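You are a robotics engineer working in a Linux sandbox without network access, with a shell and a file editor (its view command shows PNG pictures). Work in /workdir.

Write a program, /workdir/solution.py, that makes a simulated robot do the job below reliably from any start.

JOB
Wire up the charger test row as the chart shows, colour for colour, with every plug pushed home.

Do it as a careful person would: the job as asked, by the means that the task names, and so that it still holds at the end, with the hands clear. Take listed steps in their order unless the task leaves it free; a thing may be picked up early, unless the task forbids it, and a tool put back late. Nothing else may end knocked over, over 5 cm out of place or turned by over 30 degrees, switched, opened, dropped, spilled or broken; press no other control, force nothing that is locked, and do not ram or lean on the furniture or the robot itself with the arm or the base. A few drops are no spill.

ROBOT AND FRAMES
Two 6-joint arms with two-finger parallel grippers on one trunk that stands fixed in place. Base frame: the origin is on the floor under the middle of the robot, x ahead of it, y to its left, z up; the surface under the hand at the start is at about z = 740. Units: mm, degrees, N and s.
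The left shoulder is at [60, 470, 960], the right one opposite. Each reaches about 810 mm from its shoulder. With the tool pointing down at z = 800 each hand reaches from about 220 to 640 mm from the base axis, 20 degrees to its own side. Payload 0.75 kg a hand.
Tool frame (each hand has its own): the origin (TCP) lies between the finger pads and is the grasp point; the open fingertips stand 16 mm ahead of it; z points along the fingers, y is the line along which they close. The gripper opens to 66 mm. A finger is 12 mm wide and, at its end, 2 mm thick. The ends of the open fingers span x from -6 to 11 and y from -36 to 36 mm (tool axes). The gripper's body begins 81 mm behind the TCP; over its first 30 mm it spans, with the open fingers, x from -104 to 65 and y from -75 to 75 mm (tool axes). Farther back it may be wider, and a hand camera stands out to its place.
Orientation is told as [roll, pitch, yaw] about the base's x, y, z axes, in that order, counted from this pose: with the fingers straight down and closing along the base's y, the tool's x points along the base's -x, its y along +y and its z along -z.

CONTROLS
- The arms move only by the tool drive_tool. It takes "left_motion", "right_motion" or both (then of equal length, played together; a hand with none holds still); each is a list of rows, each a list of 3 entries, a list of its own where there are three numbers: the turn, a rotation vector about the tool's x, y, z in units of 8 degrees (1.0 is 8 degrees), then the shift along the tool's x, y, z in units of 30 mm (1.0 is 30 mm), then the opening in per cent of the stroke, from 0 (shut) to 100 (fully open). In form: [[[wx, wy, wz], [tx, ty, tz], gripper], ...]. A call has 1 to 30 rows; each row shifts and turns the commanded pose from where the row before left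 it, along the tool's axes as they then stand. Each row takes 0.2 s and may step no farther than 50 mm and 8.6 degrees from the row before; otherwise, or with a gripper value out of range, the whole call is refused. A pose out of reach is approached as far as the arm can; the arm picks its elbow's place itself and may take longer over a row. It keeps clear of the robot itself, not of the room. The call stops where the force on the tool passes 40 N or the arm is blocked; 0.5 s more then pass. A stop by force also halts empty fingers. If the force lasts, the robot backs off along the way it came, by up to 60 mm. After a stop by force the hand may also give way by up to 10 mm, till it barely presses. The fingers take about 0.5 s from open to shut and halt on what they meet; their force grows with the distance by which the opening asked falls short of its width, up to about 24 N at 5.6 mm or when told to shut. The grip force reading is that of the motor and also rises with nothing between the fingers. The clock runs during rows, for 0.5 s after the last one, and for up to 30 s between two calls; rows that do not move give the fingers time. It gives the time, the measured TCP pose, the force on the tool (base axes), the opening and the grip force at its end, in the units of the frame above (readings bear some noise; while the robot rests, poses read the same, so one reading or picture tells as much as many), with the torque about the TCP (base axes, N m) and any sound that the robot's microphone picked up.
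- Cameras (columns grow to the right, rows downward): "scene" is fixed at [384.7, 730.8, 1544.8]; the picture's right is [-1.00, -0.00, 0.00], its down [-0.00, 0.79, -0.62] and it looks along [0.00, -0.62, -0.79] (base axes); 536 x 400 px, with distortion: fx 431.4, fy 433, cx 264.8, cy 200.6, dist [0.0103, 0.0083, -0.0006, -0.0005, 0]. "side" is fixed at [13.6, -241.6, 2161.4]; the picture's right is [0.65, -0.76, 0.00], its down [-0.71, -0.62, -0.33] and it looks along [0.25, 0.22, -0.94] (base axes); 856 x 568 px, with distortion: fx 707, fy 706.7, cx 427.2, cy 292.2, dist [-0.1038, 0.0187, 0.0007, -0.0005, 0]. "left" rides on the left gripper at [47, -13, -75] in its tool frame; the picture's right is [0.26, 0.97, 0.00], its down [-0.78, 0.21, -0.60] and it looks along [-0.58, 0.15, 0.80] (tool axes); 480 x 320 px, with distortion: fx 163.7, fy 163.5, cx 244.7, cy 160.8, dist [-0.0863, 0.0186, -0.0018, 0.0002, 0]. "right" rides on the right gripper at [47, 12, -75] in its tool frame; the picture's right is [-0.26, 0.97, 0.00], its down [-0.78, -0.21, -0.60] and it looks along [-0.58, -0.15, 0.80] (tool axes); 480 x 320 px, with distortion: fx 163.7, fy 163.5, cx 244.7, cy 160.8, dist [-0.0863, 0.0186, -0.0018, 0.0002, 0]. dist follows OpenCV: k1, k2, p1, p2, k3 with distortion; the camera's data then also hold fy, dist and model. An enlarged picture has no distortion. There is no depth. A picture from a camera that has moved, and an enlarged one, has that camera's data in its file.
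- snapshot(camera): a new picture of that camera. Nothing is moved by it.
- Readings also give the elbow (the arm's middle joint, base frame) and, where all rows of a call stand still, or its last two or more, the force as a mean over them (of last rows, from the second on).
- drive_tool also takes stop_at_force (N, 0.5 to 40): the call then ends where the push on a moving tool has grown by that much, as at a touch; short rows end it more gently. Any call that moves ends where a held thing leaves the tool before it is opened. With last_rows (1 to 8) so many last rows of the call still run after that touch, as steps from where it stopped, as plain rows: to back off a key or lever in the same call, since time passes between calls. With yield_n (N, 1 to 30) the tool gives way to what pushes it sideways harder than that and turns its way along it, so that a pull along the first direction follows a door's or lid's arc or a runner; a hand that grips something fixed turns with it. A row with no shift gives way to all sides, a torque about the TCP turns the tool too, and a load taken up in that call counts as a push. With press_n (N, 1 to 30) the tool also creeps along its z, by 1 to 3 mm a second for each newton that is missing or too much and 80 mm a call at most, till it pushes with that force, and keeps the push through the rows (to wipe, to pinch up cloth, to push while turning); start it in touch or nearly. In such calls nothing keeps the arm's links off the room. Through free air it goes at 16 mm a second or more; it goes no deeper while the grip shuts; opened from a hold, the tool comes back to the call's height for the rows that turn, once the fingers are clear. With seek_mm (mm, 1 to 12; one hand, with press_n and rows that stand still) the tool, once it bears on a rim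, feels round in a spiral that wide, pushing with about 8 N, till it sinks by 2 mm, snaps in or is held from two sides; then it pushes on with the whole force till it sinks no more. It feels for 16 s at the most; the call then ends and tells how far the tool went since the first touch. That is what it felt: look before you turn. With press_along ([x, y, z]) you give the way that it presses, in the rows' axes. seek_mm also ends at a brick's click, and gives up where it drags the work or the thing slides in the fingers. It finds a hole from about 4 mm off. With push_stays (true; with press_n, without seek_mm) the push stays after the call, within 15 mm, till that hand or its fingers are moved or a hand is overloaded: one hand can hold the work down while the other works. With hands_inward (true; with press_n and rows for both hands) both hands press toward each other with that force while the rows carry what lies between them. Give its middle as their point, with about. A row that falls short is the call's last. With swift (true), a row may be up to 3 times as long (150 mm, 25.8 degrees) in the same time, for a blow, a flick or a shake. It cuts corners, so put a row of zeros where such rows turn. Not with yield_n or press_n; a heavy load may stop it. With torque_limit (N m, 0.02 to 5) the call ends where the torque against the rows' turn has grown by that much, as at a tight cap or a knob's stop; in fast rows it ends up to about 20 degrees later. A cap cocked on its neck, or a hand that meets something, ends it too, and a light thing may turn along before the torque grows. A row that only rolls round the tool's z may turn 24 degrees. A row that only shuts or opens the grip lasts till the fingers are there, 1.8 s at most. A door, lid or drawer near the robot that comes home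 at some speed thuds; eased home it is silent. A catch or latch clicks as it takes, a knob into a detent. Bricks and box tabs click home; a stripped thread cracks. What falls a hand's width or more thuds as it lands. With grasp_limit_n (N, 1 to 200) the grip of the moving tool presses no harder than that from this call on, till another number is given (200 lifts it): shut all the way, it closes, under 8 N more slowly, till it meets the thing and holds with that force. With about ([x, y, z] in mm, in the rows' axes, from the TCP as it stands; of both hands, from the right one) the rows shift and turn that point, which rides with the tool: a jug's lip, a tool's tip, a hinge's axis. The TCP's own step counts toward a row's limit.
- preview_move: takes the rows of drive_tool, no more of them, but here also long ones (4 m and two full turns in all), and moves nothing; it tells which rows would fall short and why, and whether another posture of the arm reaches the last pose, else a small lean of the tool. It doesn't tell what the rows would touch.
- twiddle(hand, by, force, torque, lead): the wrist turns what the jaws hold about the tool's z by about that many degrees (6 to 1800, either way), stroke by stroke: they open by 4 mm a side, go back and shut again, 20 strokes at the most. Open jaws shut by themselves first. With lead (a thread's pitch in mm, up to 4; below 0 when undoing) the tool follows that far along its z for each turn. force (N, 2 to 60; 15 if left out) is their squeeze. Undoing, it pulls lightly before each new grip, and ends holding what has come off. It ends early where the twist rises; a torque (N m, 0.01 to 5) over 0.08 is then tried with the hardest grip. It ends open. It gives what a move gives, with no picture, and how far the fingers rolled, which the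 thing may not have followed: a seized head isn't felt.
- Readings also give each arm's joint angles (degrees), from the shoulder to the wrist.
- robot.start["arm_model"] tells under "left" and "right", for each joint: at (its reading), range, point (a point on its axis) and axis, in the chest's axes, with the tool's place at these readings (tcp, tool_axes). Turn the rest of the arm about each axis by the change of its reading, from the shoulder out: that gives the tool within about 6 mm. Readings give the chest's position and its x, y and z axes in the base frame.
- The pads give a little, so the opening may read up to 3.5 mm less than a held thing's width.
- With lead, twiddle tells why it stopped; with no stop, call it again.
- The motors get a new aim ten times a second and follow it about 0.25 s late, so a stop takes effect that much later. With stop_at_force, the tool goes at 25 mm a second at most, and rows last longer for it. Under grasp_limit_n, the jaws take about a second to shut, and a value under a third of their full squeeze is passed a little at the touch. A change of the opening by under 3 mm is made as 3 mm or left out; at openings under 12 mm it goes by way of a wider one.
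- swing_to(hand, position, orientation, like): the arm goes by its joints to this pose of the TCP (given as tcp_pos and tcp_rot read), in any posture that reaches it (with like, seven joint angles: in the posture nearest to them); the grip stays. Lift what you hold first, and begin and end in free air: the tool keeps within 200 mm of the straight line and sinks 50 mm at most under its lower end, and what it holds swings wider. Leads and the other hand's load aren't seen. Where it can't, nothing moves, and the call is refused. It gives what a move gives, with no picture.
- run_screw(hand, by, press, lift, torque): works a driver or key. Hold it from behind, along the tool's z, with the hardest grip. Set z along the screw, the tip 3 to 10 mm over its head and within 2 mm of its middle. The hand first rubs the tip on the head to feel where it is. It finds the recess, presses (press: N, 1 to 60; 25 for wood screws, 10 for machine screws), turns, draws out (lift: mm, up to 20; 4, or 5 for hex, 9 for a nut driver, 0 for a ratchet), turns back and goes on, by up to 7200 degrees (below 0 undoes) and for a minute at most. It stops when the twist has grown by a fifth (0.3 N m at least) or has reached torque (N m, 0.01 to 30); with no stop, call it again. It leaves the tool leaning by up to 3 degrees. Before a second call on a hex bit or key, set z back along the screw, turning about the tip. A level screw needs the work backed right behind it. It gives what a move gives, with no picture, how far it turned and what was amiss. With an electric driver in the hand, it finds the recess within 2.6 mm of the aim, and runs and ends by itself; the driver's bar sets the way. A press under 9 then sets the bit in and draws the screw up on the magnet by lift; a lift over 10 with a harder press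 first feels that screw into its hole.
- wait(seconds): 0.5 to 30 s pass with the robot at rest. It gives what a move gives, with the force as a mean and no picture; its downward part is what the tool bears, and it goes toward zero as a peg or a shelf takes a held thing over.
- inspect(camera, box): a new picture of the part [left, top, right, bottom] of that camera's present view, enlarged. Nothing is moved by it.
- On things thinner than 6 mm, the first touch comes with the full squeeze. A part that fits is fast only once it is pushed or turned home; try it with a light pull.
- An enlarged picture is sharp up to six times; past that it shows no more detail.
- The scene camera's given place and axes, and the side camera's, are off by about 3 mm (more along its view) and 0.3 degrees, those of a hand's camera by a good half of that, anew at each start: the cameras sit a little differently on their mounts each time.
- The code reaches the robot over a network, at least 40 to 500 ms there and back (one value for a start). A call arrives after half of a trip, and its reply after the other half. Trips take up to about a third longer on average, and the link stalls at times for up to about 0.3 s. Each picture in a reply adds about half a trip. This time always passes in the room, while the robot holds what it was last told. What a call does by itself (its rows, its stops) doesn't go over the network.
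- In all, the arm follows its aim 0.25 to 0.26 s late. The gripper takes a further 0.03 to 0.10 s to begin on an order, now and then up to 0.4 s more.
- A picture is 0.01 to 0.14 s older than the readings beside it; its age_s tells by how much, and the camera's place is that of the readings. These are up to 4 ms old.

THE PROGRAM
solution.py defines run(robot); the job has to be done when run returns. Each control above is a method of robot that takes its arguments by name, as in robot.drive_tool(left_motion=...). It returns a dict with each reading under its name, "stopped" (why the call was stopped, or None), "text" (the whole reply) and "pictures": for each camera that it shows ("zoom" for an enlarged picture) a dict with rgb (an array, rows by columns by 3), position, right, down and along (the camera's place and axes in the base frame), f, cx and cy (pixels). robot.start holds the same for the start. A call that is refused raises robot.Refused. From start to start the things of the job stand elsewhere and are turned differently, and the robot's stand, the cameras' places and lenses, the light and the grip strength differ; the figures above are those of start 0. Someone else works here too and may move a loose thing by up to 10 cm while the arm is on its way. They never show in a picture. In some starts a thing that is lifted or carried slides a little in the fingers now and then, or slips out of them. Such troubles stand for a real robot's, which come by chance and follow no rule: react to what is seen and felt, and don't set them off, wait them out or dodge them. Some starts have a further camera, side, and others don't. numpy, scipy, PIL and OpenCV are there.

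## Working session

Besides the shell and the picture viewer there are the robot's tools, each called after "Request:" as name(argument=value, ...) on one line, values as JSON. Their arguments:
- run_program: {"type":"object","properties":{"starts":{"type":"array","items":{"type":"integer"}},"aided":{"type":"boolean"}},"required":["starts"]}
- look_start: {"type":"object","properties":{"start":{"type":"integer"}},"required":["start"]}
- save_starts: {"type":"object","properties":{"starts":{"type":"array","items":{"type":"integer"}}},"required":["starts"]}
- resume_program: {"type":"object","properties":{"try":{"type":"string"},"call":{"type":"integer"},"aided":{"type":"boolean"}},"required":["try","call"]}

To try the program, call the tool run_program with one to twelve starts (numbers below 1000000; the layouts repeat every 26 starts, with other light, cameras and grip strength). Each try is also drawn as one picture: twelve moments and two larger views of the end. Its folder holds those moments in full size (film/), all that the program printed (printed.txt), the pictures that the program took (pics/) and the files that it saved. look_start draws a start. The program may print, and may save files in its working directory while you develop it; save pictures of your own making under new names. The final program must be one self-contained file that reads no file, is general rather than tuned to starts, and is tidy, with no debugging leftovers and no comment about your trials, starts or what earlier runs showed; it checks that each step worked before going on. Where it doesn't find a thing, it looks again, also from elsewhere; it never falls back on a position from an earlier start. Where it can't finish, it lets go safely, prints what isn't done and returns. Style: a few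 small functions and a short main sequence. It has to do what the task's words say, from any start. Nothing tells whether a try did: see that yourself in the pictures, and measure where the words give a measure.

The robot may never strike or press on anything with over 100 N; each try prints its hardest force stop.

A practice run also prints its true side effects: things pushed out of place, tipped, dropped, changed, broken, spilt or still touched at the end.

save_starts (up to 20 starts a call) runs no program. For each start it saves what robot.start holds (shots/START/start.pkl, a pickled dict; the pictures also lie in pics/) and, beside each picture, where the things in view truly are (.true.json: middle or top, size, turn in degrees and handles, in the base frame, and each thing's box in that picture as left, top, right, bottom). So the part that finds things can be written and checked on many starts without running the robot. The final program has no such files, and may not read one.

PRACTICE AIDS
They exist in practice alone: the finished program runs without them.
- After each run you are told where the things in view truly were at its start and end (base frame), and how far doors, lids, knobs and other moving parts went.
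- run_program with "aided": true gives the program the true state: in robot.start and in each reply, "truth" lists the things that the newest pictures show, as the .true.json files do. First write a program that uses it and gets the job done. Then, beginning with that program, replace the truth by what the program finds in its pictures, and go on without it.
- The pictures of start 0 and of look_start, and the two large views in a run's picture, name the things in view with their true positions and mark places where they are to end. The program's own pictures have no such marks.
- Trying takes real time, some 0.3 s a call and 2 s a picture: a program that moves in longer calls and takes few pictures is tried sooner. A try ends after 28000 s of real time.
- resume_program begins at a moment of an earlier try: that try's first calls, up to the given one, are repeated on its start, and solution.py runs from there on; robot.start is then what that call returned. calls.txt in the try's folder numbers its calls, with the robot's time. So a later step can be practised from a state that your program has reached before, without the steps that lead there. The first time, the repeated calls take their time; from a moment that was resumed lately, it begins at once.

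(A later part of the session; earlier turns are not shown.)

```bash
    POINTS = grid(CORNER, np.eye(3), (450, 1320), CELL)

    def __init__(self):
        self.cells = np.full(self.POINTS.shape[:2], self.BARE, np.float32)

    def paint(self, view, row, obstacles):
        rgb, seen = colours_at(view, self.POINTS)
        points = self.POINTS[seen]
        sight = unit(view.pose[:3, 3] - points)
        good = (sight[:, 2] > 0.55) & (apply(row, points)[:, 0] > STAND[1][0] - 14)
        good &= ~crosses(apply(row, points), sight @ row[:3, :3].T, *STAND)
        near = points[:, 0] > min(view.pose[0, 3], 0) - 150
        for low, high in obstacles:
            good[near] &= ~crosses(points[near], sight[near], low, high)
        seen[seen] = good
        self.cells[seen] = tone_gaps(rgb[seen]).argmin(0)

    def wipe(self, colour, point, radius):
        near = np.linalg.norm(self.POINTS[..., :2] - point[:2], axis=2) < radius
        self.cells[near & (self.cells == LEADS.index(colour))] = self.BARE

    def shares(self, mask, places, xs, ys):
        """For each place (x, y, yaw), the mean of a mask over a lattice of points laid there."""
        places = np.atleast_2d(places)
        lattice = np.array([complex(x, y) for x in xs for y in ys])
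        at = (places[:, 0] + 1j * places[:, 1])[:, None] + np.exp(1j * np.radians(places[:, 2:])) * lattice
        uv = np.stack([self.CORNER[1] - at.imag, self.CORNER[0] - at.real], -1) / self.CELL - 0.5
        return sample(np.float32(mask), uv).mean(1)

    def foreign(self, colour):
        return (self.cells != LEADS.index(colour)) & (self.cells != self.BARE)

    def plugs(self, colour):
        """Poses of the patches of a colour that are shaped like a plug with its cord."""
        own, half = np.float32(self.cells == LEADS.index(colour)), half_size(colour)[1]
        mass, soft = (cv2.GaussianBlur(own, (0, 0), size / self.CELL) for size in (5, 1.5))
        found = []
        for peak in self.POINTS[(mass > 0.48) & (mass == cv2.dilate(mass, np.ones((17, 17))))][:30]:
            places = np.array(list(product(*(p + np.arange(-6, 7, 2) for p in peak[:2]), range(0, 360, 10))))
            inside = np.linspace(-11, 11, 6), (2 - half, 0, half - 2)
            outside = (-30, -20, -10, 0, 10), (-half - 7, half + 7)
            body, halo = (self.shares(soft, places, *lattice) for lattice in (inside, outside))
            tail = self.shares(soft, places, np.linspace(-34, -17, 6), [0])
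            nose = self.shares(soft, places, (26, 30), (-3, 3))
            i = np.argmax(body + 0.5 * tail - 0.5 * halo - 0.2 * nose)
            covered = self.shares(self.foreign(colour), places[i], *inside)[0]
            bare = self.shares(self.cells == self.BARE, places[i], *outside)[0]
            plug = lying(*places[i])
            if body[i] + 0.7 * covered > 0.68 and tail[i] > 0.3 and halo[i] < 0.3 and bare > 0.3 \\
                    and all(distance(plug[:3, 3], other[:3, 3]) > 18 for other in found):
                found.append(plug)
        return found

    def clutter(self, colour, plug, along=0.0):
        """The share of the fingers' way to a plug that other things take up."""
        place, half = (*plug[:2, 3], heading(plug)), half_size(colour)[1]
        xs, beside = along + np.linspace(-8, 8, 9), np.arange(half + 4, half + 13, 2)
        return (self.shares(self.foreign(colour), place, xs, np.linspace(-half - 2, half + 2, 9))[0]
                + self.shares(self.cells != self.BARE, place, xs, np.r_[beside, -beside])[0]) / 2
'''
open('src/vision.py','w').write(s)
s=open('src/arm.py').read()
s=s[:s.index("class Arm:")]+'''class Setback(Exception):
    """A step that did not work. The hand lets go and the step is planned anew."""


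class Arm:
    """One arm with its camera. Poses are true ones in the row's frame unless they are called read."""
    PLAY = np.array([0.15, 0.85, 0.5, 0.25, 0.25, 0.2])       # half the friction dead band of each joint
    SAFE = 112.0                                              # a height of the TCP that clears everything

    def __init__(self, robot, side, calibration):
        self.robot, self.side, self.calibration = robot, side, calibration
        self.chain = Chain(robot.start, side)
        self.sounds = ''
        self.note(robot.start)
        self.aim, self.grip = self.read, 66.0
        self.lens = robot.start['pictures'][side]
        first = View(self.lens)
        self.gains = first.gains
        self.mount = inverse(self.chain.forward(self.chain.start)) @ first.told

    def note(self, reply):
        self.reply = reply
        self.read = pose(reply[self.side + '_tcp_pos'], euler(*reply[self.side + '_tcp_rot']) @ FINGERS_DOWN)
        self.joints = np.array(reply[self.side + '_joint angles'])[Chain.JOINTS]
        self.opening = reply[self.side + '_opening']
        self.sounds += str(reply.get('heard', ''))

    @property
    def errors(self):
        return self.calibration.split(self.calibration.x, self.side)

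    @property
    def tool(self):
        row, offsets, _ = self.errors
        error = self.chain.forward(self.joints + offsets) @ inverse(self.chain.forward(self.joints))
        return inverse(row) @ error @ self.read

    @property
    def camera(self):
        """The camera's pose in the tool's frame."""
        return moved(self.mount, self.errors[2])

    def solve(self, T):
        """The joint readings for a pose, or None where it is beyond the arm or near a singularity."""
        row, offsets, _ = self.errors
        q = self.chain.solve(row @ T)
        return q - offsets if q is not None and self.chain.allows(q - offsets) else None

    def strain(self, T):
        """0 for an easy posture, more toward the limits."""
        q = self.solve(T)
        if q is None:
            return np.inf
        limits = np.maximum(0, np.maximum(self.chain.limits[:, 0] - q, q - self.chain.limits[:, 1]) + 14).sum() / 8
        return limits + max(0, 55 - q[2]) / 14 + max(0, 25 - q[4]) / 8

    def drive(self, reads, pace=45.0):
        """Play read poses in rows of at most pace mm. Raises a Setback if something stops the hand."""
        rows, aims = [], [self.aim]
        for T in reads:
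            start, whole = aims[-1], between(aims[-1], T)
            count = int(max(np.linalg.norm(whole[:3]) / pace, np.degrees(np.linalg.norm(whole[3:])) / 8.4)) + 1
            aims += [moved(start, whole * (i + 1) / count) for i in range(count)]
        for a, b in zip(aims, aims[1:]):
            step = between(a, b)
            rows.append([(np.degrees(step[3:]) / 8).tolist(), (step[:3] / 30).tolist(), self.grip / 0.66])
        for first in range(0, len(rows), 30):
            self.note(self.robot.drive_tool(**{self.side + '_motion': rows[first:first + 30]}))
            if self.reply['stopped']:
                self.aim = self.read
                log('STOP', self.side, self.reply['stopped'], self.tool[:3, 3])  #D
                raise Setback(self.reply['stopped'])
            if 'reach' in self.reply['text']: log('SHORT', brief(self))  #D
        self.aim = aims[-1]

    def move(self, *goals, pace=40.0):
        """Go through poses on straight lines, as far as the arm's reach allows that."""
        qs = [self.chain.solve(self.aim)]
        for goal in goals:
            q = self.solve(goal)
            if q is not None:
                qs += self.chain.line(qs[-1], q, pace)
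        if q is None:
            raise Setback('out of reach')
        self.drive([self.chain.forward(q) for q in qs[1:] + qs[-1:]])
        read = self.chain.solve(self.read)
        self.aim = self.chain.forward(read + np.clip(qs[-1] - read, -1.3 * self.PLAY, 1.3 * self.PLAY))

    def above(self, T):
        return raised(T, max(0, self.SAFE - T[2, 3]))

    def travel(self, goal, pace=40.0):
        """Go to a pose, over the top unless it is close by."""
        step = between(self.tool, goal)
        if distance(self.tool[:2, 3], goal[:2, 3]) < 25 and np.linalg.norm(step[3:]) < 0.3:
            self.move(goal, pace=pace / 2)
        else:
            self.move(self.above(self.tool), self.above(goal), goal, pace=pace)

    def set_grip(self, opening):
        self.grip = float(opening)
        self.drive([self.aim] * 4)

    def look(self, point=None, zoom=1.0, balance=False):
        """A picture, enlarged around a point of the row's frame, with the fingers masked."""
        size = np.array(self.lens['rgb'].shape[1::-1])
        middle = size / 2
        if point is not None:
            local = apply(inverse(self.tool @ self.camera), point)
            ray = local[:2] / max(local[2], 1)
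            k1, k2 = self.lens['dist'][:2]
            r2 = min(ray @ ray, 4)
            middle = self.lens['f'] * ray * (1 + k1 * r2 + k2 * r2 ** 2) + [self.lens['cx'], self.lens['cy']]
        half = size / zoom / 2
        middle = np.clip(middle, half, size - half)
        box = [int(round(v)) for v in np.r_[middle - half, middle + half]]
        reply = self.robot.inspect(camera=self.side, box=box)
        view = View(reply['pictures']['zoom'], self.gains, balance)
        self.gains = view.gains
        view.pose = self.calibration.camera(self, view, self.calibration.x)
        for part in fingers(self.opening):
            view.hide(apply(inverse(self.camera), part), view.f / 160)
        return view


class Glide:
    """Fine moves of a point of the tool. The wrist rests, while each of the three big joints
    is aimed past its friction, whose share is learnt from step to step."""

    def __init__(self, arm, point, goal, offset):
        """Start with the point at an offset from where the goal pose has it."""
        self.arm, self.point = arm, point
        self.lead, self.way = np.zeros(3), np.zeros(3)
        self.head_for(goal)
        q = self.joints.copy()
        q[:3] += np.linalg.solve(self.slopes(q), offset)
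        row, offsets, _ = arm.errors
        arm.travel(inverse(row) @ arm.chain.forward(q + offsets), pace=30)

    def head_for(self, goal):
        self.target, self.joints = apply(goal, self.point), self.arm.solve(goal)
        if self.joints is None:
            raise Setback('out of reach')

    @property
    def error(self):
        return apply(self.arm.tool, self.point) - self.target

    @property
    def push(self):
        """How far the aim leads the point beyond what friction needs, in mm."""
        return self.slopes(self.arm.joints) @ self.lead

    def slopes(self, q):
        places = np.array([apply(self.arm.chain.forward(q + 0.01 * e), self.point) for e in np.eye(4, 6, -1)])
        return self.arm.errors[0][:3, :3].T @ (places[1:] - places[0]).T / 0.01

    def reading(self):
        return (self.arm.chain.solve(self.arm.read)[:3] + self.arm.joints[:3]) / 2

    def step(self, shift, gain=0.4):
        wanted = np.linalg.solve(self.slopes(self.arm.joints), shift)
        self.way = np.where(abs(wanted) > 0.03, np.sign(wanted), self.way)
        goal = self.reading() + wanted
        aim = np.r_[goal + self.lead + self.way * Arm.PLAY[:3], self.joints[3:]]
        self.arm.drive([self.arm.chain.forward(aim)], pace=max(1.5, np.linalg.norm(shift) / 2))
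        self.lead = self.lead + gain * (goal - self.reading())
'''
open('src/arm.py','w').write(s)
s=open('src/geo.py').read()
s=s.replace("        links = self.links(-np.array(model['at'])[self.JOINTS])","        self.start = np.array(model['at'])[self.JOINTS]\n        links = self.links(-self.start)")
old=s[s.index("    def solve(self, T, margin"):]
s=s.replace(old,'''    def solve(self, T):
        """Elbow-up joint angles for a tool pose, or None if the arm is too short."""
        shoulder, elbow, wrist = self.points[[1, 2, 4]]
        hand = T @ inverse(self.tool)
        d = apply(hand, wrist) - shoulder
        upper, fore = elbow - shoulder, wrist - elbow
        a, b, c = (np.linalg.norm(v) for v in (upper, fore, d))
        if not abs(a - b) + 1 < c < a + b:
            return None
        lean = np.arctan2(np.hypot(d[0], d[1]), d[2]) - np.arccos((a * a + c * c - b * b) / (2 * a * c))
        bend = np.pi - np.arccos((a * a + b * b - c * c) / (2 * a * b))
        q1, q2 = np.arctan2(d[1], d[0]), lean - np.arctan2(upper[0], upper[2])
        q3 = lean + bend - np.arctan2(fore[0], fore[2]) - q2
        W = (turn(q1 * Z) @ turn((q2 + q3) * Y)).T @ hand[:3, :3]
        return np.degrees([q1, q2, q3, np.arctan2(W[1, 2], W[0, 2]), np.arccos(np.clip(W[2, 2], -1, 1)),
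                           np.arctan2(W[2, 1], -W[2, 0])]) * self.signs

    def allows(self, q):
        inside = np.all(q > self.limits[:, 0] + 1.5) and np.all(q < self.limits[:, 1] - 1.5)
        return inside and q[2] > 22 and q[4] > 10 and abs(q[3]) < 130

    def line(self, start, end, pace):
        """Joint angles along a straight line that turns the tool about the vertical the way the joints can."""
        A, middle, B = (self.forward(q) for q in (start, (start + end) / 2, end))
        swing = wrapped(heading(middle) - heading(A)) + wrapped(heading(B) - heading(middle))
        rest = between(A, pose(axes=euler(0, 0, -swing)) @ B)[3:]
        angle = np.hypot(swing, np.degrees(np.linalg.norm(rest)))
        count = int(max(distance(A[:3, 3], B[:3, 3]) / pace, angle / 7)) + 1
        qs = [start]
        for t in np.arange(1, count + 1) / count:
            axes = euler(0, 0, t * swing) @ A[:3, :3] @ turn(t * rest)
            q = end if t == 1 else self.solve(pose(A[:3, 3] + t * (B[:3, 3] - A[:3, 3]), axes))
            if q is not None and self.allows(q):
                qs += list(np.linspace(qs[-1], q, int(abs(q - qs[-1]).max() / 14) + 2)[1:])
        return qs[1:]
''')
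open('src/geo.py','w').write(s)
EOF
cat > src/job.py <<'EOF'


# ---------------------------------------------------------------- planning

Way = namedtuple('Way', 'cost kind arm held')       # held is the plug's pose in the tool's frame
NO_WAY = Way(np.inf, None, None, None)


def cheapest(ways):
    return min([NO_WAY, *ways], key=lambda way: way.cost)


def jaws(colour):
    """The opening with which the fingers come down around a plug."""
    return 2 * half_size(colour)[1] + 11


@lru_cache
def hold(tilt, roll=0, along=-1, depth=5.5, yaw=0):
    """A plug's pose in the tool's frame: the hand leans back by tilt and aside by roll,
    and its fingertips reach depth below the plug's axis."""
    axes = euler(roll, -tilt, yaw) @ FINGERS_DOWN if not roll else euler(roll, 0, yaw) @ euler(0, -tilt, 0) @ FINGERS_DOWN
    lowest = (corners((-6.2, -12, 16.3), (6.2, 12, 16.3)) @ axes.T)[:, 2].min()
    return inverse(pose(along * X - axes[:, 2] * (lowest + depth) / axes[2, 2], axes))


def squared(held):
    """A held plug's pose once the pads have set it parallel to themselves."""
    side = np.sign(held[1, 1]) * Y
    ahead = unit(held[:3, 0] * [1, 0, 1])
    return pose(held[:3, 3], np.transpose([ahead, side, np.cross(ahead, side)]))


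class Cell:
    """The robot and what is known of its workplace."""

    def __init__(self, robot, row):
        self.calibration = Calibration(row)
        self.arms = [Arm(robot, side, self.calibration) for side in ('left', 'right')]
        self.bench = Bench()
        self.wired = set()
        self.tries = Counter()
        self.active = None

    @property
    def row(self):
        return self.arms[0].errors[0]

    @property
    def obstacles(self):
        return BOXES + [(socket - np.array([42, 9, 7]), socket + np.array([0, 9, 7])) for socket in self.wired]

    def open_sockets(self, colour):
        return [socket for socket in CHART[colour] if socket not in self.wired]

    def room(self, T, opening):
        """The gap between the hand at a pose and the fixed things."""
        points = apply(T, hand_points(opening))
        low = points[points[:, 2] < 100]
        near = low[low[:, 0] > -60]
        return min(gap_to(apply(self.row, low), *STAND), points[hand_points(opening)[:, 2] < -10, 2].min() - 6,
                   *(gap_to(near, *box) for box in self.obstacles))

    def effort(self, arm, T, opening, margin=4.0):
        """The cost of bringing a hand down to a pose: infinite if it can't get there."""
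        cost = arm.strain(T) + 0.3 * arm.strain(raised(T, 70))
        room = self.room(T, opening) if cost < np.inf else 0
        return cost + max(0, margin + 4 - room) / 6 if room > margin else np.inf

    def park(self, arm):
        side = 1 if arm.side == 'left' else -1
        arm.travel(inverse(self.row) @ pose([330, side * 440, BENCH_HEIGHT + 240], FINGERS_DOWN))

    def use(self, arm):
        """Give one arm the room over the bench."""
        if self.active not in (None, arm):
            self.park(self.active)
        self.active = arm
        return arm


def best_roll(cell, arm, held, colour, socket):
    """Cost and roll of the easiest way to push a held plug into its socket."""
    width = 2 * half_size(colour)[1]
    return min((cell.effort(arm, seated(socket, roll) @ inverse(held), width + 4, margin=0.5) + abs(roll) / 30, roll)
               for roll in ((0,) if colour in USB else (0, -12, 12, -24, 24)))


def insertions(cell, colour, socket):
    """The hands and holds with which a socket can be served, if not far worse than the best."""
    ways = [Way(best_roll(cell, arm, hold(tilt), colour, socket)[0] + abs(tilt - 33) / 25, 'insert', arm, hold(tilt))
            for arm in cell.arms for tilt in range(20, 51, 5)]
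    return [way for way in ways if way.cost < cheapest(ways).cost + 1.2]


def direct_way(cell, colour, plug, ways):
    return cheapest(way._replace(cost=way.cost + 0.5 * cell.effort(way.arm, plug @ inverse(way.held), jaws(colour)))
                    for way in ways)


def staging_way(cell, colour, plug):
    """The easiest grasp of any kind. Among other leads the fingertips stay above their cords."""
    clutter, along = min((cell.bench.clutter(colour, plug, along) + abs(along + 1) / 150, along) for along in (-1, -7, 6))
    depth = 1.5 if clutter > 0.03 else 5.5
    ways = []
    for arm, tilt, roll, yaw in product(cell.arms, (5, 20, 35), (0, -12, 12, -22, 22), (0, 180)):
        held = hold(tilt, roll, along, max(depth, min(5.5, abs(roll) / 4)), yaw)
        cost = cell.effort(arm, plug @ inverse(held), jaws(colour)) + abs(roll) / 15 + yaw / 120 + abs(tilt - 20) / 60
        ways.append(Way(cost, 'stage', arm, held))
    return cheapest(ways)


def raking_way(cell, plug):
    """Shut fingertips between a plug's tail and the boxes or the stand, as near to those as need be."""
    side = 1 if plug[0, 3] > -130 else -1
    tail = apply(plug, -17 * X)
    ways = []
    for arm, tilt, yaw, beyond in product(cell.arms, (20, 32, 44), (0, -20, 20), (14, 10, 6, 2)):
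        T = lying(tail[0] + side * beyond, tail[1], yaw, 3) @ inverse(hold(side * tilt, 0, 0, 3))
        ways.append(Way(cell.effort(arm, T, 0, margin=1.5) + (14 - beyond) / 3 + abs(yaw) / 40, 'rake', arm, inverse(T) @ plug))
    return cheapest(ways)


def plan(cell, colour, plug, socket):
    way = NO_WAY
    if cell.bench.clutter(colour, plug) < 0.04 + 0.02 * cell.tries[socket]:
        way = direct_way(cell, colour, plug, insertions(cell, colour, socket))
    way = way if way.kind else staging_way(cell, colour, plug)
    return way if way.kind else raking_way(cell, plug)


def staging_spot(cell, arm, held, colour, plug, socket):
    """A free place within the lead's reach from which the plug can go straight to its socket."""
    places = np.array(list(product(range(-260, -90, 20), range(-440, 441, 20), range(-90, 91, 30))), float)
    crowd = cell.bench.shares(cell.bench.foreign(colour), places, np.linspace(-24, 28, 14), np.linspace(-30, 30, 16))
    costs = (25 * crowd + np.linalg.norm(places[:, :2] - plug[:2, 3], axis=1) / 200
             + np.linalg.norm(places[:, :2] - socket[:2], axis=1) / 300
             + abs(wrapped(places[:, 2] - heading(plug))) / 120 + abs(places[:, 2]) / 200)
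    for end in set(CHART[colour]) & cell.wired:
        leash = max(distance(end, plug[:3, 3]) - 20, distance(end, socket) + 90)
        costs[np.linalg.norm(places[:, :2] - end[:2], axis=1) > leash] += 100
    ways = insertions(cell, colour, socket)
    for x, y, yaw in places[np.argsort(costs)[:1500]]:
        spot = lying(x, y, yaw)
        if cell.effort(arm, spot @ inverse(held), jaws(colour), margin=8) < 1.5 and all(
                direct_way(cell, colour, lying(x, y, yaw + off), ways).cost < cheapest(ways).cost + 1.5 for off in (-20, 20)):
            return spot
    return lying(np.clip(plug[0, 3], -220, -120), plug[1, 3], heading(plug))


def next_plug(cell):
    """The colour, plug and socket to go on with. Begun leads, free plugs and those near the row go first."""
    options = []
    for colour in LEADS:
        sockets = cell.open_sockets(colour)
        plugs = find_plugs(cell, colour) if sockets else []
        for plug in plugs:
            others = [other[1, 3] for other in plugs if other is not plug]
            is_left = plug[1, 3] > np.mean(others) if others else plug[1, 0] > 0
            socket = sockets[0 if is_left else -1]
            cost = (15 * cell.bench.clutter(colour, plug) - plug[0, 3] / 100 + distance(plug[:3, 3], socket) / 500
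                    + 3 * len(sockets) + 0.7 * (colour in USB) + 1.5 * max(0, cell.tries[socket] - 2))
            if cell.tries[socket] < MOST_TRIES:
                options.append((cost, colour, plug, socket))
    return min(options, key=lambda option: option[0])[1:] if options else None


# ---------------------------------------------------------------- looking

def locate_row(robot):
    """The row's pose in the base frame, from the fixed camera that shows it best."""
    found = []
    for camera in ('scene', 'side'):
        if camera in robot.start['pictures'] and not any(score > 1.0 for score, _ in found):
            height, width = robot.start['pictures'][camera]['rgb'].shape[:2]
            found.append(find_row(View(robot.inspect(camera=camera, box=[0, 0, width, height])['pictures']['zoom'])))
    log('row', [(f[0], pp(f[1])) for f in found])  #D
    return max(found, key=lambda match: match[0])[1]


def calibrate(cell):
    """Show each hand's camera the row from several sides."""
    for arm in cell.arms:
        cell.park(arm)
    for arm, side in zip(cell.arms, (1, -1)):
        sound = 0
        for x, y, tilt, yaw in ((-110, 280, 5, 0), (-110, 170, 30, -20), (-120, 330, 25, -60), (-130, 220, 20, 50),
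                                (-150, 250, 15, 20), (-140, 360, 10, -30), (-160, 140, 25, 0)):
            T = pose([x, side * y, 125], euler(0, -tilt, side * yaw) @ FINGERS_DOWN)
            if sound < 4 and arm.strain(T) < np.inf:
                cell.use(arm).travel(T)
                view = arm.look(balance=True)
                fit = cell.calibration.update(arm, view, span=(7, 3, 2, 2)[sound])
                sound += fit is not None
                log('cal', arm.side, fit and (fit.found, round(fit.share, 2)), arm.errors[1], pp(cell.row))  #D


def overlook(cell, point, zoom):
    """A picture of a point from high above, by the hand that gets there more easily."""
    views = []
    for arm, back, aside, tilt in product(cell.arms, (0, 60, 120), (0, 80), (0, 15)):
        camera = np.array([point[0] - 70 - back, point[1] + (aside if arm.side == 'left' else -aside), 290])
        axes = euler(0, -tilt, 0) @ FINGERS_DOWN
        T = pose(camera - axes @ arm.camera[:3, 3], axes)
        views.append((arm.strain(T) + (back + aside) / 100 + tilt / 10 + 0.3 * (arm is not cell.active), arm, T))
    _, arm, T = min(views, key=lambda view: view[0])
    cell.use(arm).travel(T)
    if arm.grip < 66:
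        arm.set_grip(66)
    view = arm.look(point, zoom, balance=True)
    cell.calibration.update(arm, view)
    return view


POSTS = [np.array([x, y, 0.0]) for y in (390, 130, -130, -390) for x in (-70, -230)]


def survey(cell, posts):
    for post in posts:
        view = overlook(cell, post, 1.4)
        cell.bench.paint(view, cell.row, cell.obstacles)
        show(view, 'survey', row=True)  #D


def find_plugs(cell, colour):
    """The loose plugs of a colour. If the map has none, look over the bench, nearest places first."""
    middle = np.mean(CHART[colour], axis=0)
    for post in sorted(POSTS, key=lambda post: distance(post, middle)):
        if cell.bench.plugs(colour) or cell.tries[colour] >= MOST_TRIES * 2:
            break
        cell.tries[colour] += 1
        survey(cell, [post])
    return cell.bench.plugs(colour)


def sight_plug(arm, view, colour, plug, reach):
    """A lying plug's level pose as its outline in a view gives it, or None."""
    fit = fit_plug(view, colour, inverse(view.pose) @ plug, spread([reach, reach, 2], [5, 5, 2 * reach]), reach)
    seen = view.pose @ fit.pose
    log('  sight', colour, pp(seen), fit.found, round(fit.share, 2), 'moved', seen[:3, 3] - plug[:3, 3])  #D
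    show(view, 'sight_' + colour, plug=(colour, fit.pose))  #D
    return lying(*seen[:2, 3], heading(seen), max(seen[2, 3], 4)) if fit.found > 12 and fit.share > 0.45 else None


def examine(cell, way, colour, plug):
    """Look at a plug from close above. Gives its pose, or None if it is no longer there."""
    arm = cell.use(way.arm)
    arm.grip = jaws(colour)
    arm.travel(raised(plug @ inverse(way.held), 75))
    view = arm.look(plug[:3, 3], 2.2, balance=True)
    cell.bench.paint(view, cell.row, cell.obstacles)
    near = [other for other in cell.bench.plugs(colour) if distance(other[:3, 3], plug[:3, 3]) < 25]
    if not near:
        show(view, 'gone_' + colour)  #D
        return None
    seen = sight_plug(arm, view, colour, near[0], 5)
    return near[0] if seen is None else seen


def sight_held(arm, colour, held, slack):
    """A picture of the plug in the fingers, and its pose there: None if it is not as it should be."""
    view = arm.look((arm.tool @ held)[:3, 3] + 8 * X, 4)
    fit = fit_plug(view, colour, inverse(arm.camera) @ squared(held), spread([slack, 1.5, slack], [1, 2 * slack, 1]), slack)
    view.hide(apply(fit.pose, corners(-half_size(colour), half_size(colour))), 2)
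    log('  held', colour, pp(arm.camera @ fit.pose), fit.found, round(fit.share, 2), 'moved', between(held, arm.camera @ fit.pose) * [1, 1, 1, 57, 57, 57])  #D
    view.plug = (colour, fit.pose)  #D
    return view, arm.camera @ fit.pose if fit.found >= 8 and fit.share > 0.35 else None


# ---------------------------------------------------------------- handling

def lower(glide, give=1.0):
    """Bring a gliding hand down onto its target. Gives how far above that it ends."""
    for _ in range(10):
        error = glide.error
        if error[2] < give and np.hypot(*error[:2]) < 1.5 or glide.push[2] < -8:
            break
        glide.step(-error * [1, 1, min(1, max(3, 0.55 * error[2]) / max(error[2], 1e-6))], gain=0.5)
    log('  lowered', glide.error, glide.push)  #D
    return glide.error[2]


def pick(way, colour, plug):
    """Take a plug and lift it. Gives its pose in the tool's frame, and whether that is sure."""
    arm = way.arm
    arm.grip = jaws(colour)
    glide = Glide(arm, 10 * Z, plug @ inverse(way.held), 24 * Z)
    seen = sight_plug(arm, arm.look(plug[:3, 3], 3.5), colour, plug, 3)
    plug = plug if seen is None else seen
    glide.head_for(plug @ inverse(way.held))
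    if lower(glide) > 6:
        raise Setback('something is under the fingers')
    arm.set_grip(0)
    log('  opening', arm.opening)  #D
    if arm.opening < 7:
        raise Setback('missed the plug')
    held = squared(inverse(arm.tool) @ plug)
    arm.move(raised(arm.tool, 25), raised(arm.tool, 55) + pose(-20 * plug[:3, 0]) - np.eye(4), pace=15)
    view, seen = sight_held(arm, colour, held, 2.5)
    show(view, 'lifted_' + colour, plug=view.plug)  #D
    sure = seen is not None and -3 < arm.opening - 2 * half_size(colour)[1] < 0.5
    return (seen, True) if sure else (held, False)


def let_go(arm, opening):
    """Take the strain off the hand, open it and lift it away."""
    arm.drive([arm.read], pace=4)
    arm.set_grip(min(66, opening))
    back = moved(arm.tool, np.r_[-20 * Z, np.zeros(3)])
    arm.move(back, raised(back, 45), pace=15)


def lay_down(cell, arm, held, colour, spot):
    log('  lay down', pp(spot))  #D
    lower(Glide(arm, held[:3, 3], raised(spot, 1.5) @ inverse(squared(held)), 14 * Z), give=1.5)
    let_go(arm, jaws(colour))
    view = arm.look(spot[:3, 3], 1.6, balance=True)
    cell.bench.paint(view, cell.row, cell.obstacles)
    show(view, 'laid_' + colour)  #D


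def rake(way, plug):
    """Draw a plug away from the boxes or the stand with the shut fingertips."""
    arm = way.arm
    arm.grip = 0.0
    glide = Glide(arm, 14 * Z, plug @ inverse(way.held), 24 * Z)
    lower(glide)
    out = -X if plug[0, 3] > -130 else X
    for _ in range(7):
        glide.target = glide.target + 10 * out
        glide.step(-glide.error)
    log('  raked', glide.error)  #D
    arm.move(raised(arm.tool, 60), pace=15)


def feed(glide, roll, advance, gain=0.4, slack=0.0):
    """One step toward the socket, on a ramp from below that keeps the socket in the camera's sight."""
    error = glide.error
    error = error + euler(roll, 0, 0) @ Z * np.interp(error[0] + advance, (-16, -5), (5, 0))
    error -= np.clip(error, -slack, slack)
    glide.step(np.r_[advance, -error[1:]], gain)
    log('    g', glide.error, glide.push, glide.arm.reply[glide.arm.side + '_ft_force'], glide.arm.sounds)  #D


def line_up(arm, held, colour, socket, roll, offset):
    """Bring the tip up to the socket, going by a picture of both. Gives the glide and the hold."""
    goal = pose(socket + offset - TIP * X, euler(roll, 0, 0))
    glide = Glide(arm, apply(held, TIP * X), goal @ inverse(held), euler(roll, 0, 0) @ [-28, 0, -5])
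    for _ in range(12):
        feed(glide, roll, 3, gain=0.7)
        if glide.error[0] > -17:
            break
    view, seen = sight_held(arm, colour, held, 1.5)
    if seen is None:
        show(view, 'badheld_' + colour, plug=view.plug)  #D
        raise Setback('the plug has shifted in the fingers')
    fit = fit_edges(view, partial(row_outline, around=socket, radius=9), view.pose, spread(1.2, 0.05), (15, 10, 6, 3, 3), 0.2)
    shift = (fit.pose @ inverse(view.pose)) if fit.found >= 7 else np.eye(4)
    log('  socket', fit.found, round(fit.share, 2), apply(shift, socket) - socket)  #D
    view.pose = fit.pose; show(view, 'socket_' + colour, row=True, plug=view.plug)  #D
    glide.point, glide.target = apply(seen, TIP * X), apply(inverse(shift), socket + offset)
    return glide, seen


def enter(glide, roll):
    """Feed the tip in until it meets resistance. True if that is inside the socket."""
    for _ in range(20):
        depth, off = glide.error[0], np.linalg.norm(glide.error[1:])
        if depth > -1.5 or depth > -3 and off < 0.5:
            break
        feed(glide, roll, 2.2 if depth < -7 else 1.2 if depth < -3 else 0.4)
    free = glide.push[0]
    for _ in range(12):
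        feed(glide, roll, 1.5)
        if glide.push[0] - free > 2 or glide.error[0] > 5:
            break
    log('  entered', glide.error, glide.push[0] - free)  #D
    return glide.error[0] > 2.8


def press_home(glide, roll):
    """Push straight on, ever harder. True once the plug is heard to snap in."""
    arm, free = glide.arm, glide.push[0]
    try:
        while 'snap' not in arm.sounds and glide.push[0] - free < 14 and glide.error[0] < 17:
            feed(glide, roll, 1.5, gain=0.8, slack=0.7)
    except Setback:
        pass
    return 'snap' in arm.sounds


def insert(cell, arm, held, colour, socket):
    """Carry a held plug to its socket and push it home."""
    cost, roll = best_roll(cell, arm, held, colour, socket)
    log('  insert cost', cost, 'roll', roll)  #D
    if cost == np.inf:
        raise Setback('no way to the socket with this hold')
    arm.travel(arm.above(pose(socket - (TIP + 28) * X, euler(roll, 0, 0)) @ inverse(held)), pace=25)
    fit = cell.calibration.update(arm, arm.look())
    log('  cal', fit and (fit.found, round(fit.share, 2)), arm.joints)  #D
    arm.sounds = ''
    for offset in (0 * Z, Z, -Z, Y, -Y, 2 * Z, -2 * Z):
        glide, seen = line_up(arm, held, colour, socket, roll, 0.9 * offset)
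        askew, held = np.degrees(np.linalg.norm(between(held, seen)[3:])), seen
        if askew < 5 and enter(glide, roll) and press_home(glide, roll):
            return let_go(arm, jaws(colour) - 2)
        arm.drive([arm.read], pace=4)
        arm.move(pose(-(12 + max(0, glide.error[0])) * X) @ arm.tool, pace=4)
    raise Setback('the plug does not go in')


def work_on(cell, colour, plug, socket):
    """Bring a plug one step nearer to being home in its socket."""
    way = plan(cell, colour, plug, socket)
    log('JOB', colour, socket, pp(plug), way.kind, way.arm and way.arm.side, round(way.cost, 2), 'try', cell.tries[socket], 't', cell.arms[0].reply['time'], cell.arms[1].reply['time'])  #D
    if way.kind:
        plug = examine(cell, way, colour, plug)
        if plug is None:
            return
        way = plan(cell, colour, plug, socket)
        log('  plan', way.kind, way.arm and way.arm.side, round(way.cost, 2), way.kind and rpyof(inverse(way.held) @ pose(axes=FINGERS_DOWN)), 'clutter', cell.bench.clutter(colour, plug))  #D
    cell.tries[socket] += 1
    if not way.kind:
        return
    arm = cell.use(way.arm)
    if way.kind == 'rake':
        rake(way, plug)
        cell.bench.paint(arm.look(plug[:3, 3], 1.5), cell.row, cell.obstacles)
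        return
    held, sure = pick(way, colour, plug)
    cell.bench.wipe(colour, plug[:3, 3], 45)
    try:
        if way.kind == 'insert' and sure:
            insert(cell, arm, held, colour, socket)
            cell.wired.add(socket)
            log('HOME', colour, socket)  #D
            return
    except Setback as why:
        log('  SETBACK', why)  #D
        if arm.opening < 7:
            raise
    lay_down(cell, arm, held, colour, staging_spot(cell, arm, held, colour, plug, socket))


MOST_TRIES = 10


def run(robot):
    cell = Cell(robot, locate_row(robot))
    calibrate(cell)
    survey(cell, POSTS)
    showmap(cell)  #D
    for _ in range(120):
        job = next_plug(cell)
        if job is None:
            break
        try:
            work_on(cell, *job)
        except Setback as why:
            log('  SETBACK outer', why)  #D
            let_go(cell.active, cell.active.opening + 10)
    for arm in cell.arms:
        cell.park(arm)
    log('END', len(cell.wired), {c: cell.open_sockets(c) for c in LEADS if cell.open_sockets(c)}, 'real', time.time() - T0)  #D
    final_pictures(robot, cell)  #D
EOF
cat > dbg.py <<'EOF'


import pickle, time, sys
np.set_printoptions(precision=2, suppress=True, linewidth=200)
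LOG=open('o.txt','w'); NPIC=[0]; T0=time.time()
def log(*a): print(*a,file=LOG,flush=True)
def rpyof(T): return Rotation.from_matrix(T[:3,:3]).as_euler('xyz',degrees=True).round(1)
def pp(T): return f'{T[:3,3].round(1)} {rpyof(T)}'
def brief(a): return [l for l in a.reply['text'].split('\n') if not l.startswith(('left','right','chest','time'))]
def overlay(view,items,k=1):
    im=np.clip(view.rgb[:,:,::-1],0,255).astype(np.uint8).copy()
    im=cv2.resize(im,None,fx=k,fy=k,interpolation=cv2.INTER_CUBIC)
    cs,_=cv2.findContours(cv2.resize((view.clear>0).astype(np.uint8),None,fx=k,fy=k,interpolation=0),cv2.RETR_LIST,cv2.CHAIN_APPROX_NONE); cv2.drawContours(im,cs,-1,(255,255,0),1)
    for eye,outline,col in items:
        local,uv,*_=lay_out(view,eye,outline)
        for u,z in zip(uv,local[:,2]):
            if z>20 and abs(u).max()<3000: cv2.circle(im,tuple(np.round((u+.5)*k-.5).astype(int)),1,col,-1)
    return im
def show(view,name,row=False,plug=None):
    it=[(view.pose,row_outline,(0,255,0))] if row else []
    if plug: it.append((inverse(plug[1]),partial(plug_outline,colour=plug[0]),(255,0,255)))
    NPIC[0]+=1; cv2.imwrite(f'd{NPIC[0]:03d}_{name}.jpg',overlay(view,it)); log(f'    [d{NPIC[0]:03d}]')
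def mapimage(b):
    pal=np.array([TONES[c][::-1] for c in LEADS]+[TONES['wood'][::-1]*0.7],np.uint8); im=pal[b.cells.astype(int)].copy()
    for c in LEADS:
        for p in b.plugs(c):
            u=[tuple(int(v) for v in ((b.CORNER-q)[1::-1]/b.CELL)) for q in (p[:3,3],apply(p,35*X))]; cv2.arrowedLine(im,*u,(255,0,255),1,tipLength=0.3)
    return im
def showmap(cell):
    NPIC[0]+=1; cv2.imwrite(f'd{NPIC[0]:03d}_map.png',mapimage(cell.bench)); log(f'    [d{NPIC[0]:03d}] map',{c:len(cell.bench.plugs(c)) for c in LEADS})
def final_pictures(robot,cell):
    showmap(cell)
    for c in ('side','scene'):
        p=robot.start['pictures'].get(c)
        if p is None: continue
        V=View(p); u=V.pixels(apply(inverse(V.told)@cell.row,corners((-200,-400,0),(20,400,70)))); s=np.array(p['rgb'].shape[1::-1])
        box=np.r_[np.clip(u.min(0),0,s),np.clip(u.max(0),0,s)]
        cv2.imwrite(f'end_{c}.jpg',robot.inspect(camera=c,box=[int(x) for x in box])['pictures']['zoom']['rgb'][:,:,::-1])
EOF
cat > build.sh <<'EOF'
#!/bin/bash
# dev build (with logging) by default; "./build.sh final" strips the lines marked #D
cd /workdir; S="src/geo.py src/model.py src/vision.py src/arm.py src/job.py"
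if [ "$1" = final ]; then cat $S | grep -v '#D$' > solution.py; else cat $S dbg.py "$@" > solution.py; fi
cat $S dbg.py libx.py | sed "s/LOG=open('o.txt','w')/LOG=sys.stdout/" > lib.py
python3 -m py_compile solution.py
EOF
sed -n '/^def undist/,$p' lib.py > libx.py; ./build.sh; cat > t1.py <<'EOF'
from lib import *
class R: pass
for s in map(int,sys.argv[1:]):
    r=R(); r.start=pickle.load(open(f'shots/{s}/start.pkl','rb')); cell=Cell(r,true_row(s)); t0=time.time()
    out=[]
    for c in LEADS:
        for k in CHART[c]:
            w=cheapest(insertions(cell,c,k)); out.append(f"{w.arm.side[0]}{-rpyof(inverse(w.held)@pose(axes=FINGERS_DOWN))[1]:.0f}/{best_roll(cell,w.arm,w.held,c,k)[1]}:{w.cost:.1f}" if w.kind else 'NONE')
    print(s,cell.row[:2,3].round(),' '.join(out),round(time.time()-t0,1))
    out=[]
    for t in true_plugs(s):
        p=inverse(cell.row)@pose(t['centre'],euler(0,0,t['yaw']+90)); c=t['name'][:-5]; k=CHART[c][0 if p[1,0]>0 else 1]; w=plan(cell,c,p,k)
        out.append(f"{c[:3]}({p[0,3]:.0f}):{w.kind and w.kind[0]}{w.cost:.1f}")
    print('     ',' '.join(out),round(time.time()-t0,1))
EOF
python3 t1.py 0 2 6 11 12 14 17 22
```

```text
0 [531. -28.] l20/0:0.5 l30/0:0.1 l35/0:0.1 l35/-12:0.5 l35/0:0.1 r45/0:0.5 l35/0:0.1 r35/0:0.1 l25/0:0.3 r35/0:0.1 r35/0:0.1 r35/0:0.1 r35/0:0.1 r20/0:0.5 0.5
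      red(-85):i0.5 red(-80):i0.3 yel(-266):i1.0 yel(-180):i0.8 gre(-221):i0.1 gre(-130):i0.5 bla(-130):i0.5 bla(-15):r0.0 blu(-239):i0.3 blu(-246):i0.3 1.0
2 [484. -27.] l30/12:0.7 l25/0:0.3 l35/0:0.1 l35/0:0.1 l35/0:0.1 r40/0:0.3 l35/0:0.1 r35/0:0.1 l25/0:0.3 r35/0:0.1 r35/0:0.1 r35/0:0.1 r35/0:0.1 r45/0:0.6 0.4
      red(-50):s0.8 red(-103):i0.3 yel(-149):s0.2 yel(-256):r0.0 gre(-99):i0.1 gre(-118):i0.3 bla(-144):i0.1 bla(-128):i0.1 blu(-247):i0.3 blu(-251):r0.0 1.0
6 [ 481. -123.] l25/0:0.4 l35/0:0.1 l35/0:0.1 r35/0:0.1 l35/0:0.1 r35/-12:0.5 r35/0:0.1 r35/0:0.1 l35/0:0.1 r35/0:0.1 r35/0:0.1 r40/0:0.3 r40/0:0.4 r20/0:1.4 0.6
      red(-7):i0.8 red(-114):i0.2 yel(-29):r0.0 yel(-116):i0.1 gre(-202):i0.1 gre(-199):i0.9 bla(-59):s0.6 bla(-36):s3.8 blu(-247):s0.8 blu(-247):r0.0 1.3
11 [476.  24.] l35/24:0.9 l35/12:0.5 l25/0:0.3 l35/0:0.1 l30/0:0.1 r35/0:0.1 l35/0:0.1 r35/0:0.1 l20/0:0.5 r35/0:0.1 l35/0:0.1 r35/0:0.1 r35/0:0.1 r40/0:0.3 0.5
      red(-5):s0.2 red(-67):i0.6 yel(-148):s0.0 yel(-107):i0.9 gre(-136):i0.1 gre(-190):i1.0 bla(-124):i0.1 bla(-104):i0.1 blu(-242):i0.8 blu(-262):r0.3 0.8
12 [579. -37.] l25/0:0.3 l35/0:0.1 l35/0:0.1 r35/24:1.2 l35/0:0.1 r35/-12:0.5 l35/0:0.2 r35/0:0.1 l30/0:0.1 r35/0:0.1 r40/0:0.3 r35/0:0.1 r35/0:0.1 r25/0:0.5 0.2
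      red(-121):i0.3 red(-92):i0.1 yel(-139):s0.0 yel(-120):i1.2 gre(-193):i0.1 gre(-191):i0.5 bla(-43):s1.3 bla(-113):s0.2 blu(-219):i0.1 blu(-160):i0.1 0.5
14 [580.  75.] l20/0:0.5 l25/0:0.3 l25/0:0.3 l35/0:0.1 l30/0:0.1 r35/0:0.1 l35/0:0.1 r35/12:0.9 l25/0:0.3 r35/0:0.3 l35/0:0.1 r35/0:0.1 r35/0:0.1 r35/0:0.1 0.8
      red(-53):i0.7 red(-93):i0.3 yel(-161):s0.0 yel(-104):s0.0 gre(-212):i0.1 gre(-204):i0.1 bla(-138):i0.1 bla(-137):i1.5 blu(-218):i0.3 blu(-253):i0.6 1.2
17 [524. -76.] l25/0:0.5 l35/0:0.1 l35/0:0.1 r35/0:0.1 l35/0:0.1 r35/-12:0.5 l35/0:0.1 r35/0:0.1 l30/0:0.1 r35/0:0.1 r35/0:0.1 r35/0:0.1 r40/0:0.4 r20/0:0.7 0.5
      red(-123):i0.5 red(-17):r0.0 yel(-150):s0.0 yel(-143):i0.1 gre(-196):i0.1 gre(-112):i0.5 bla(-29):r0.0 bla(-109):i0.1 blu(-241):i0.1 blu(-209):i0.1 1.0
22 [578.  74.] l20/0:0.5 l25/0:0.3 l25/0:0.3 l35/0:0.1 l30/0:0.1 r35/0:0.1 l35/0:0.1 r35/12:0.8 l25/0:0.3 r35/0:0.3 l35/0:0.1 r35/0:0.1 r35/0:0.1 r35/0:0.1 0.4
      red(-71):i0.7 red(-46):s0.9 yel(-148):s0.0 yel(-129):s0.0 gre(-115):i0.1 gre(-141):i0.1 bla(-86):i0.1 bla(-152):i1.1 blu(-212):i0.3 blu(-97):s0.2 0.8
```

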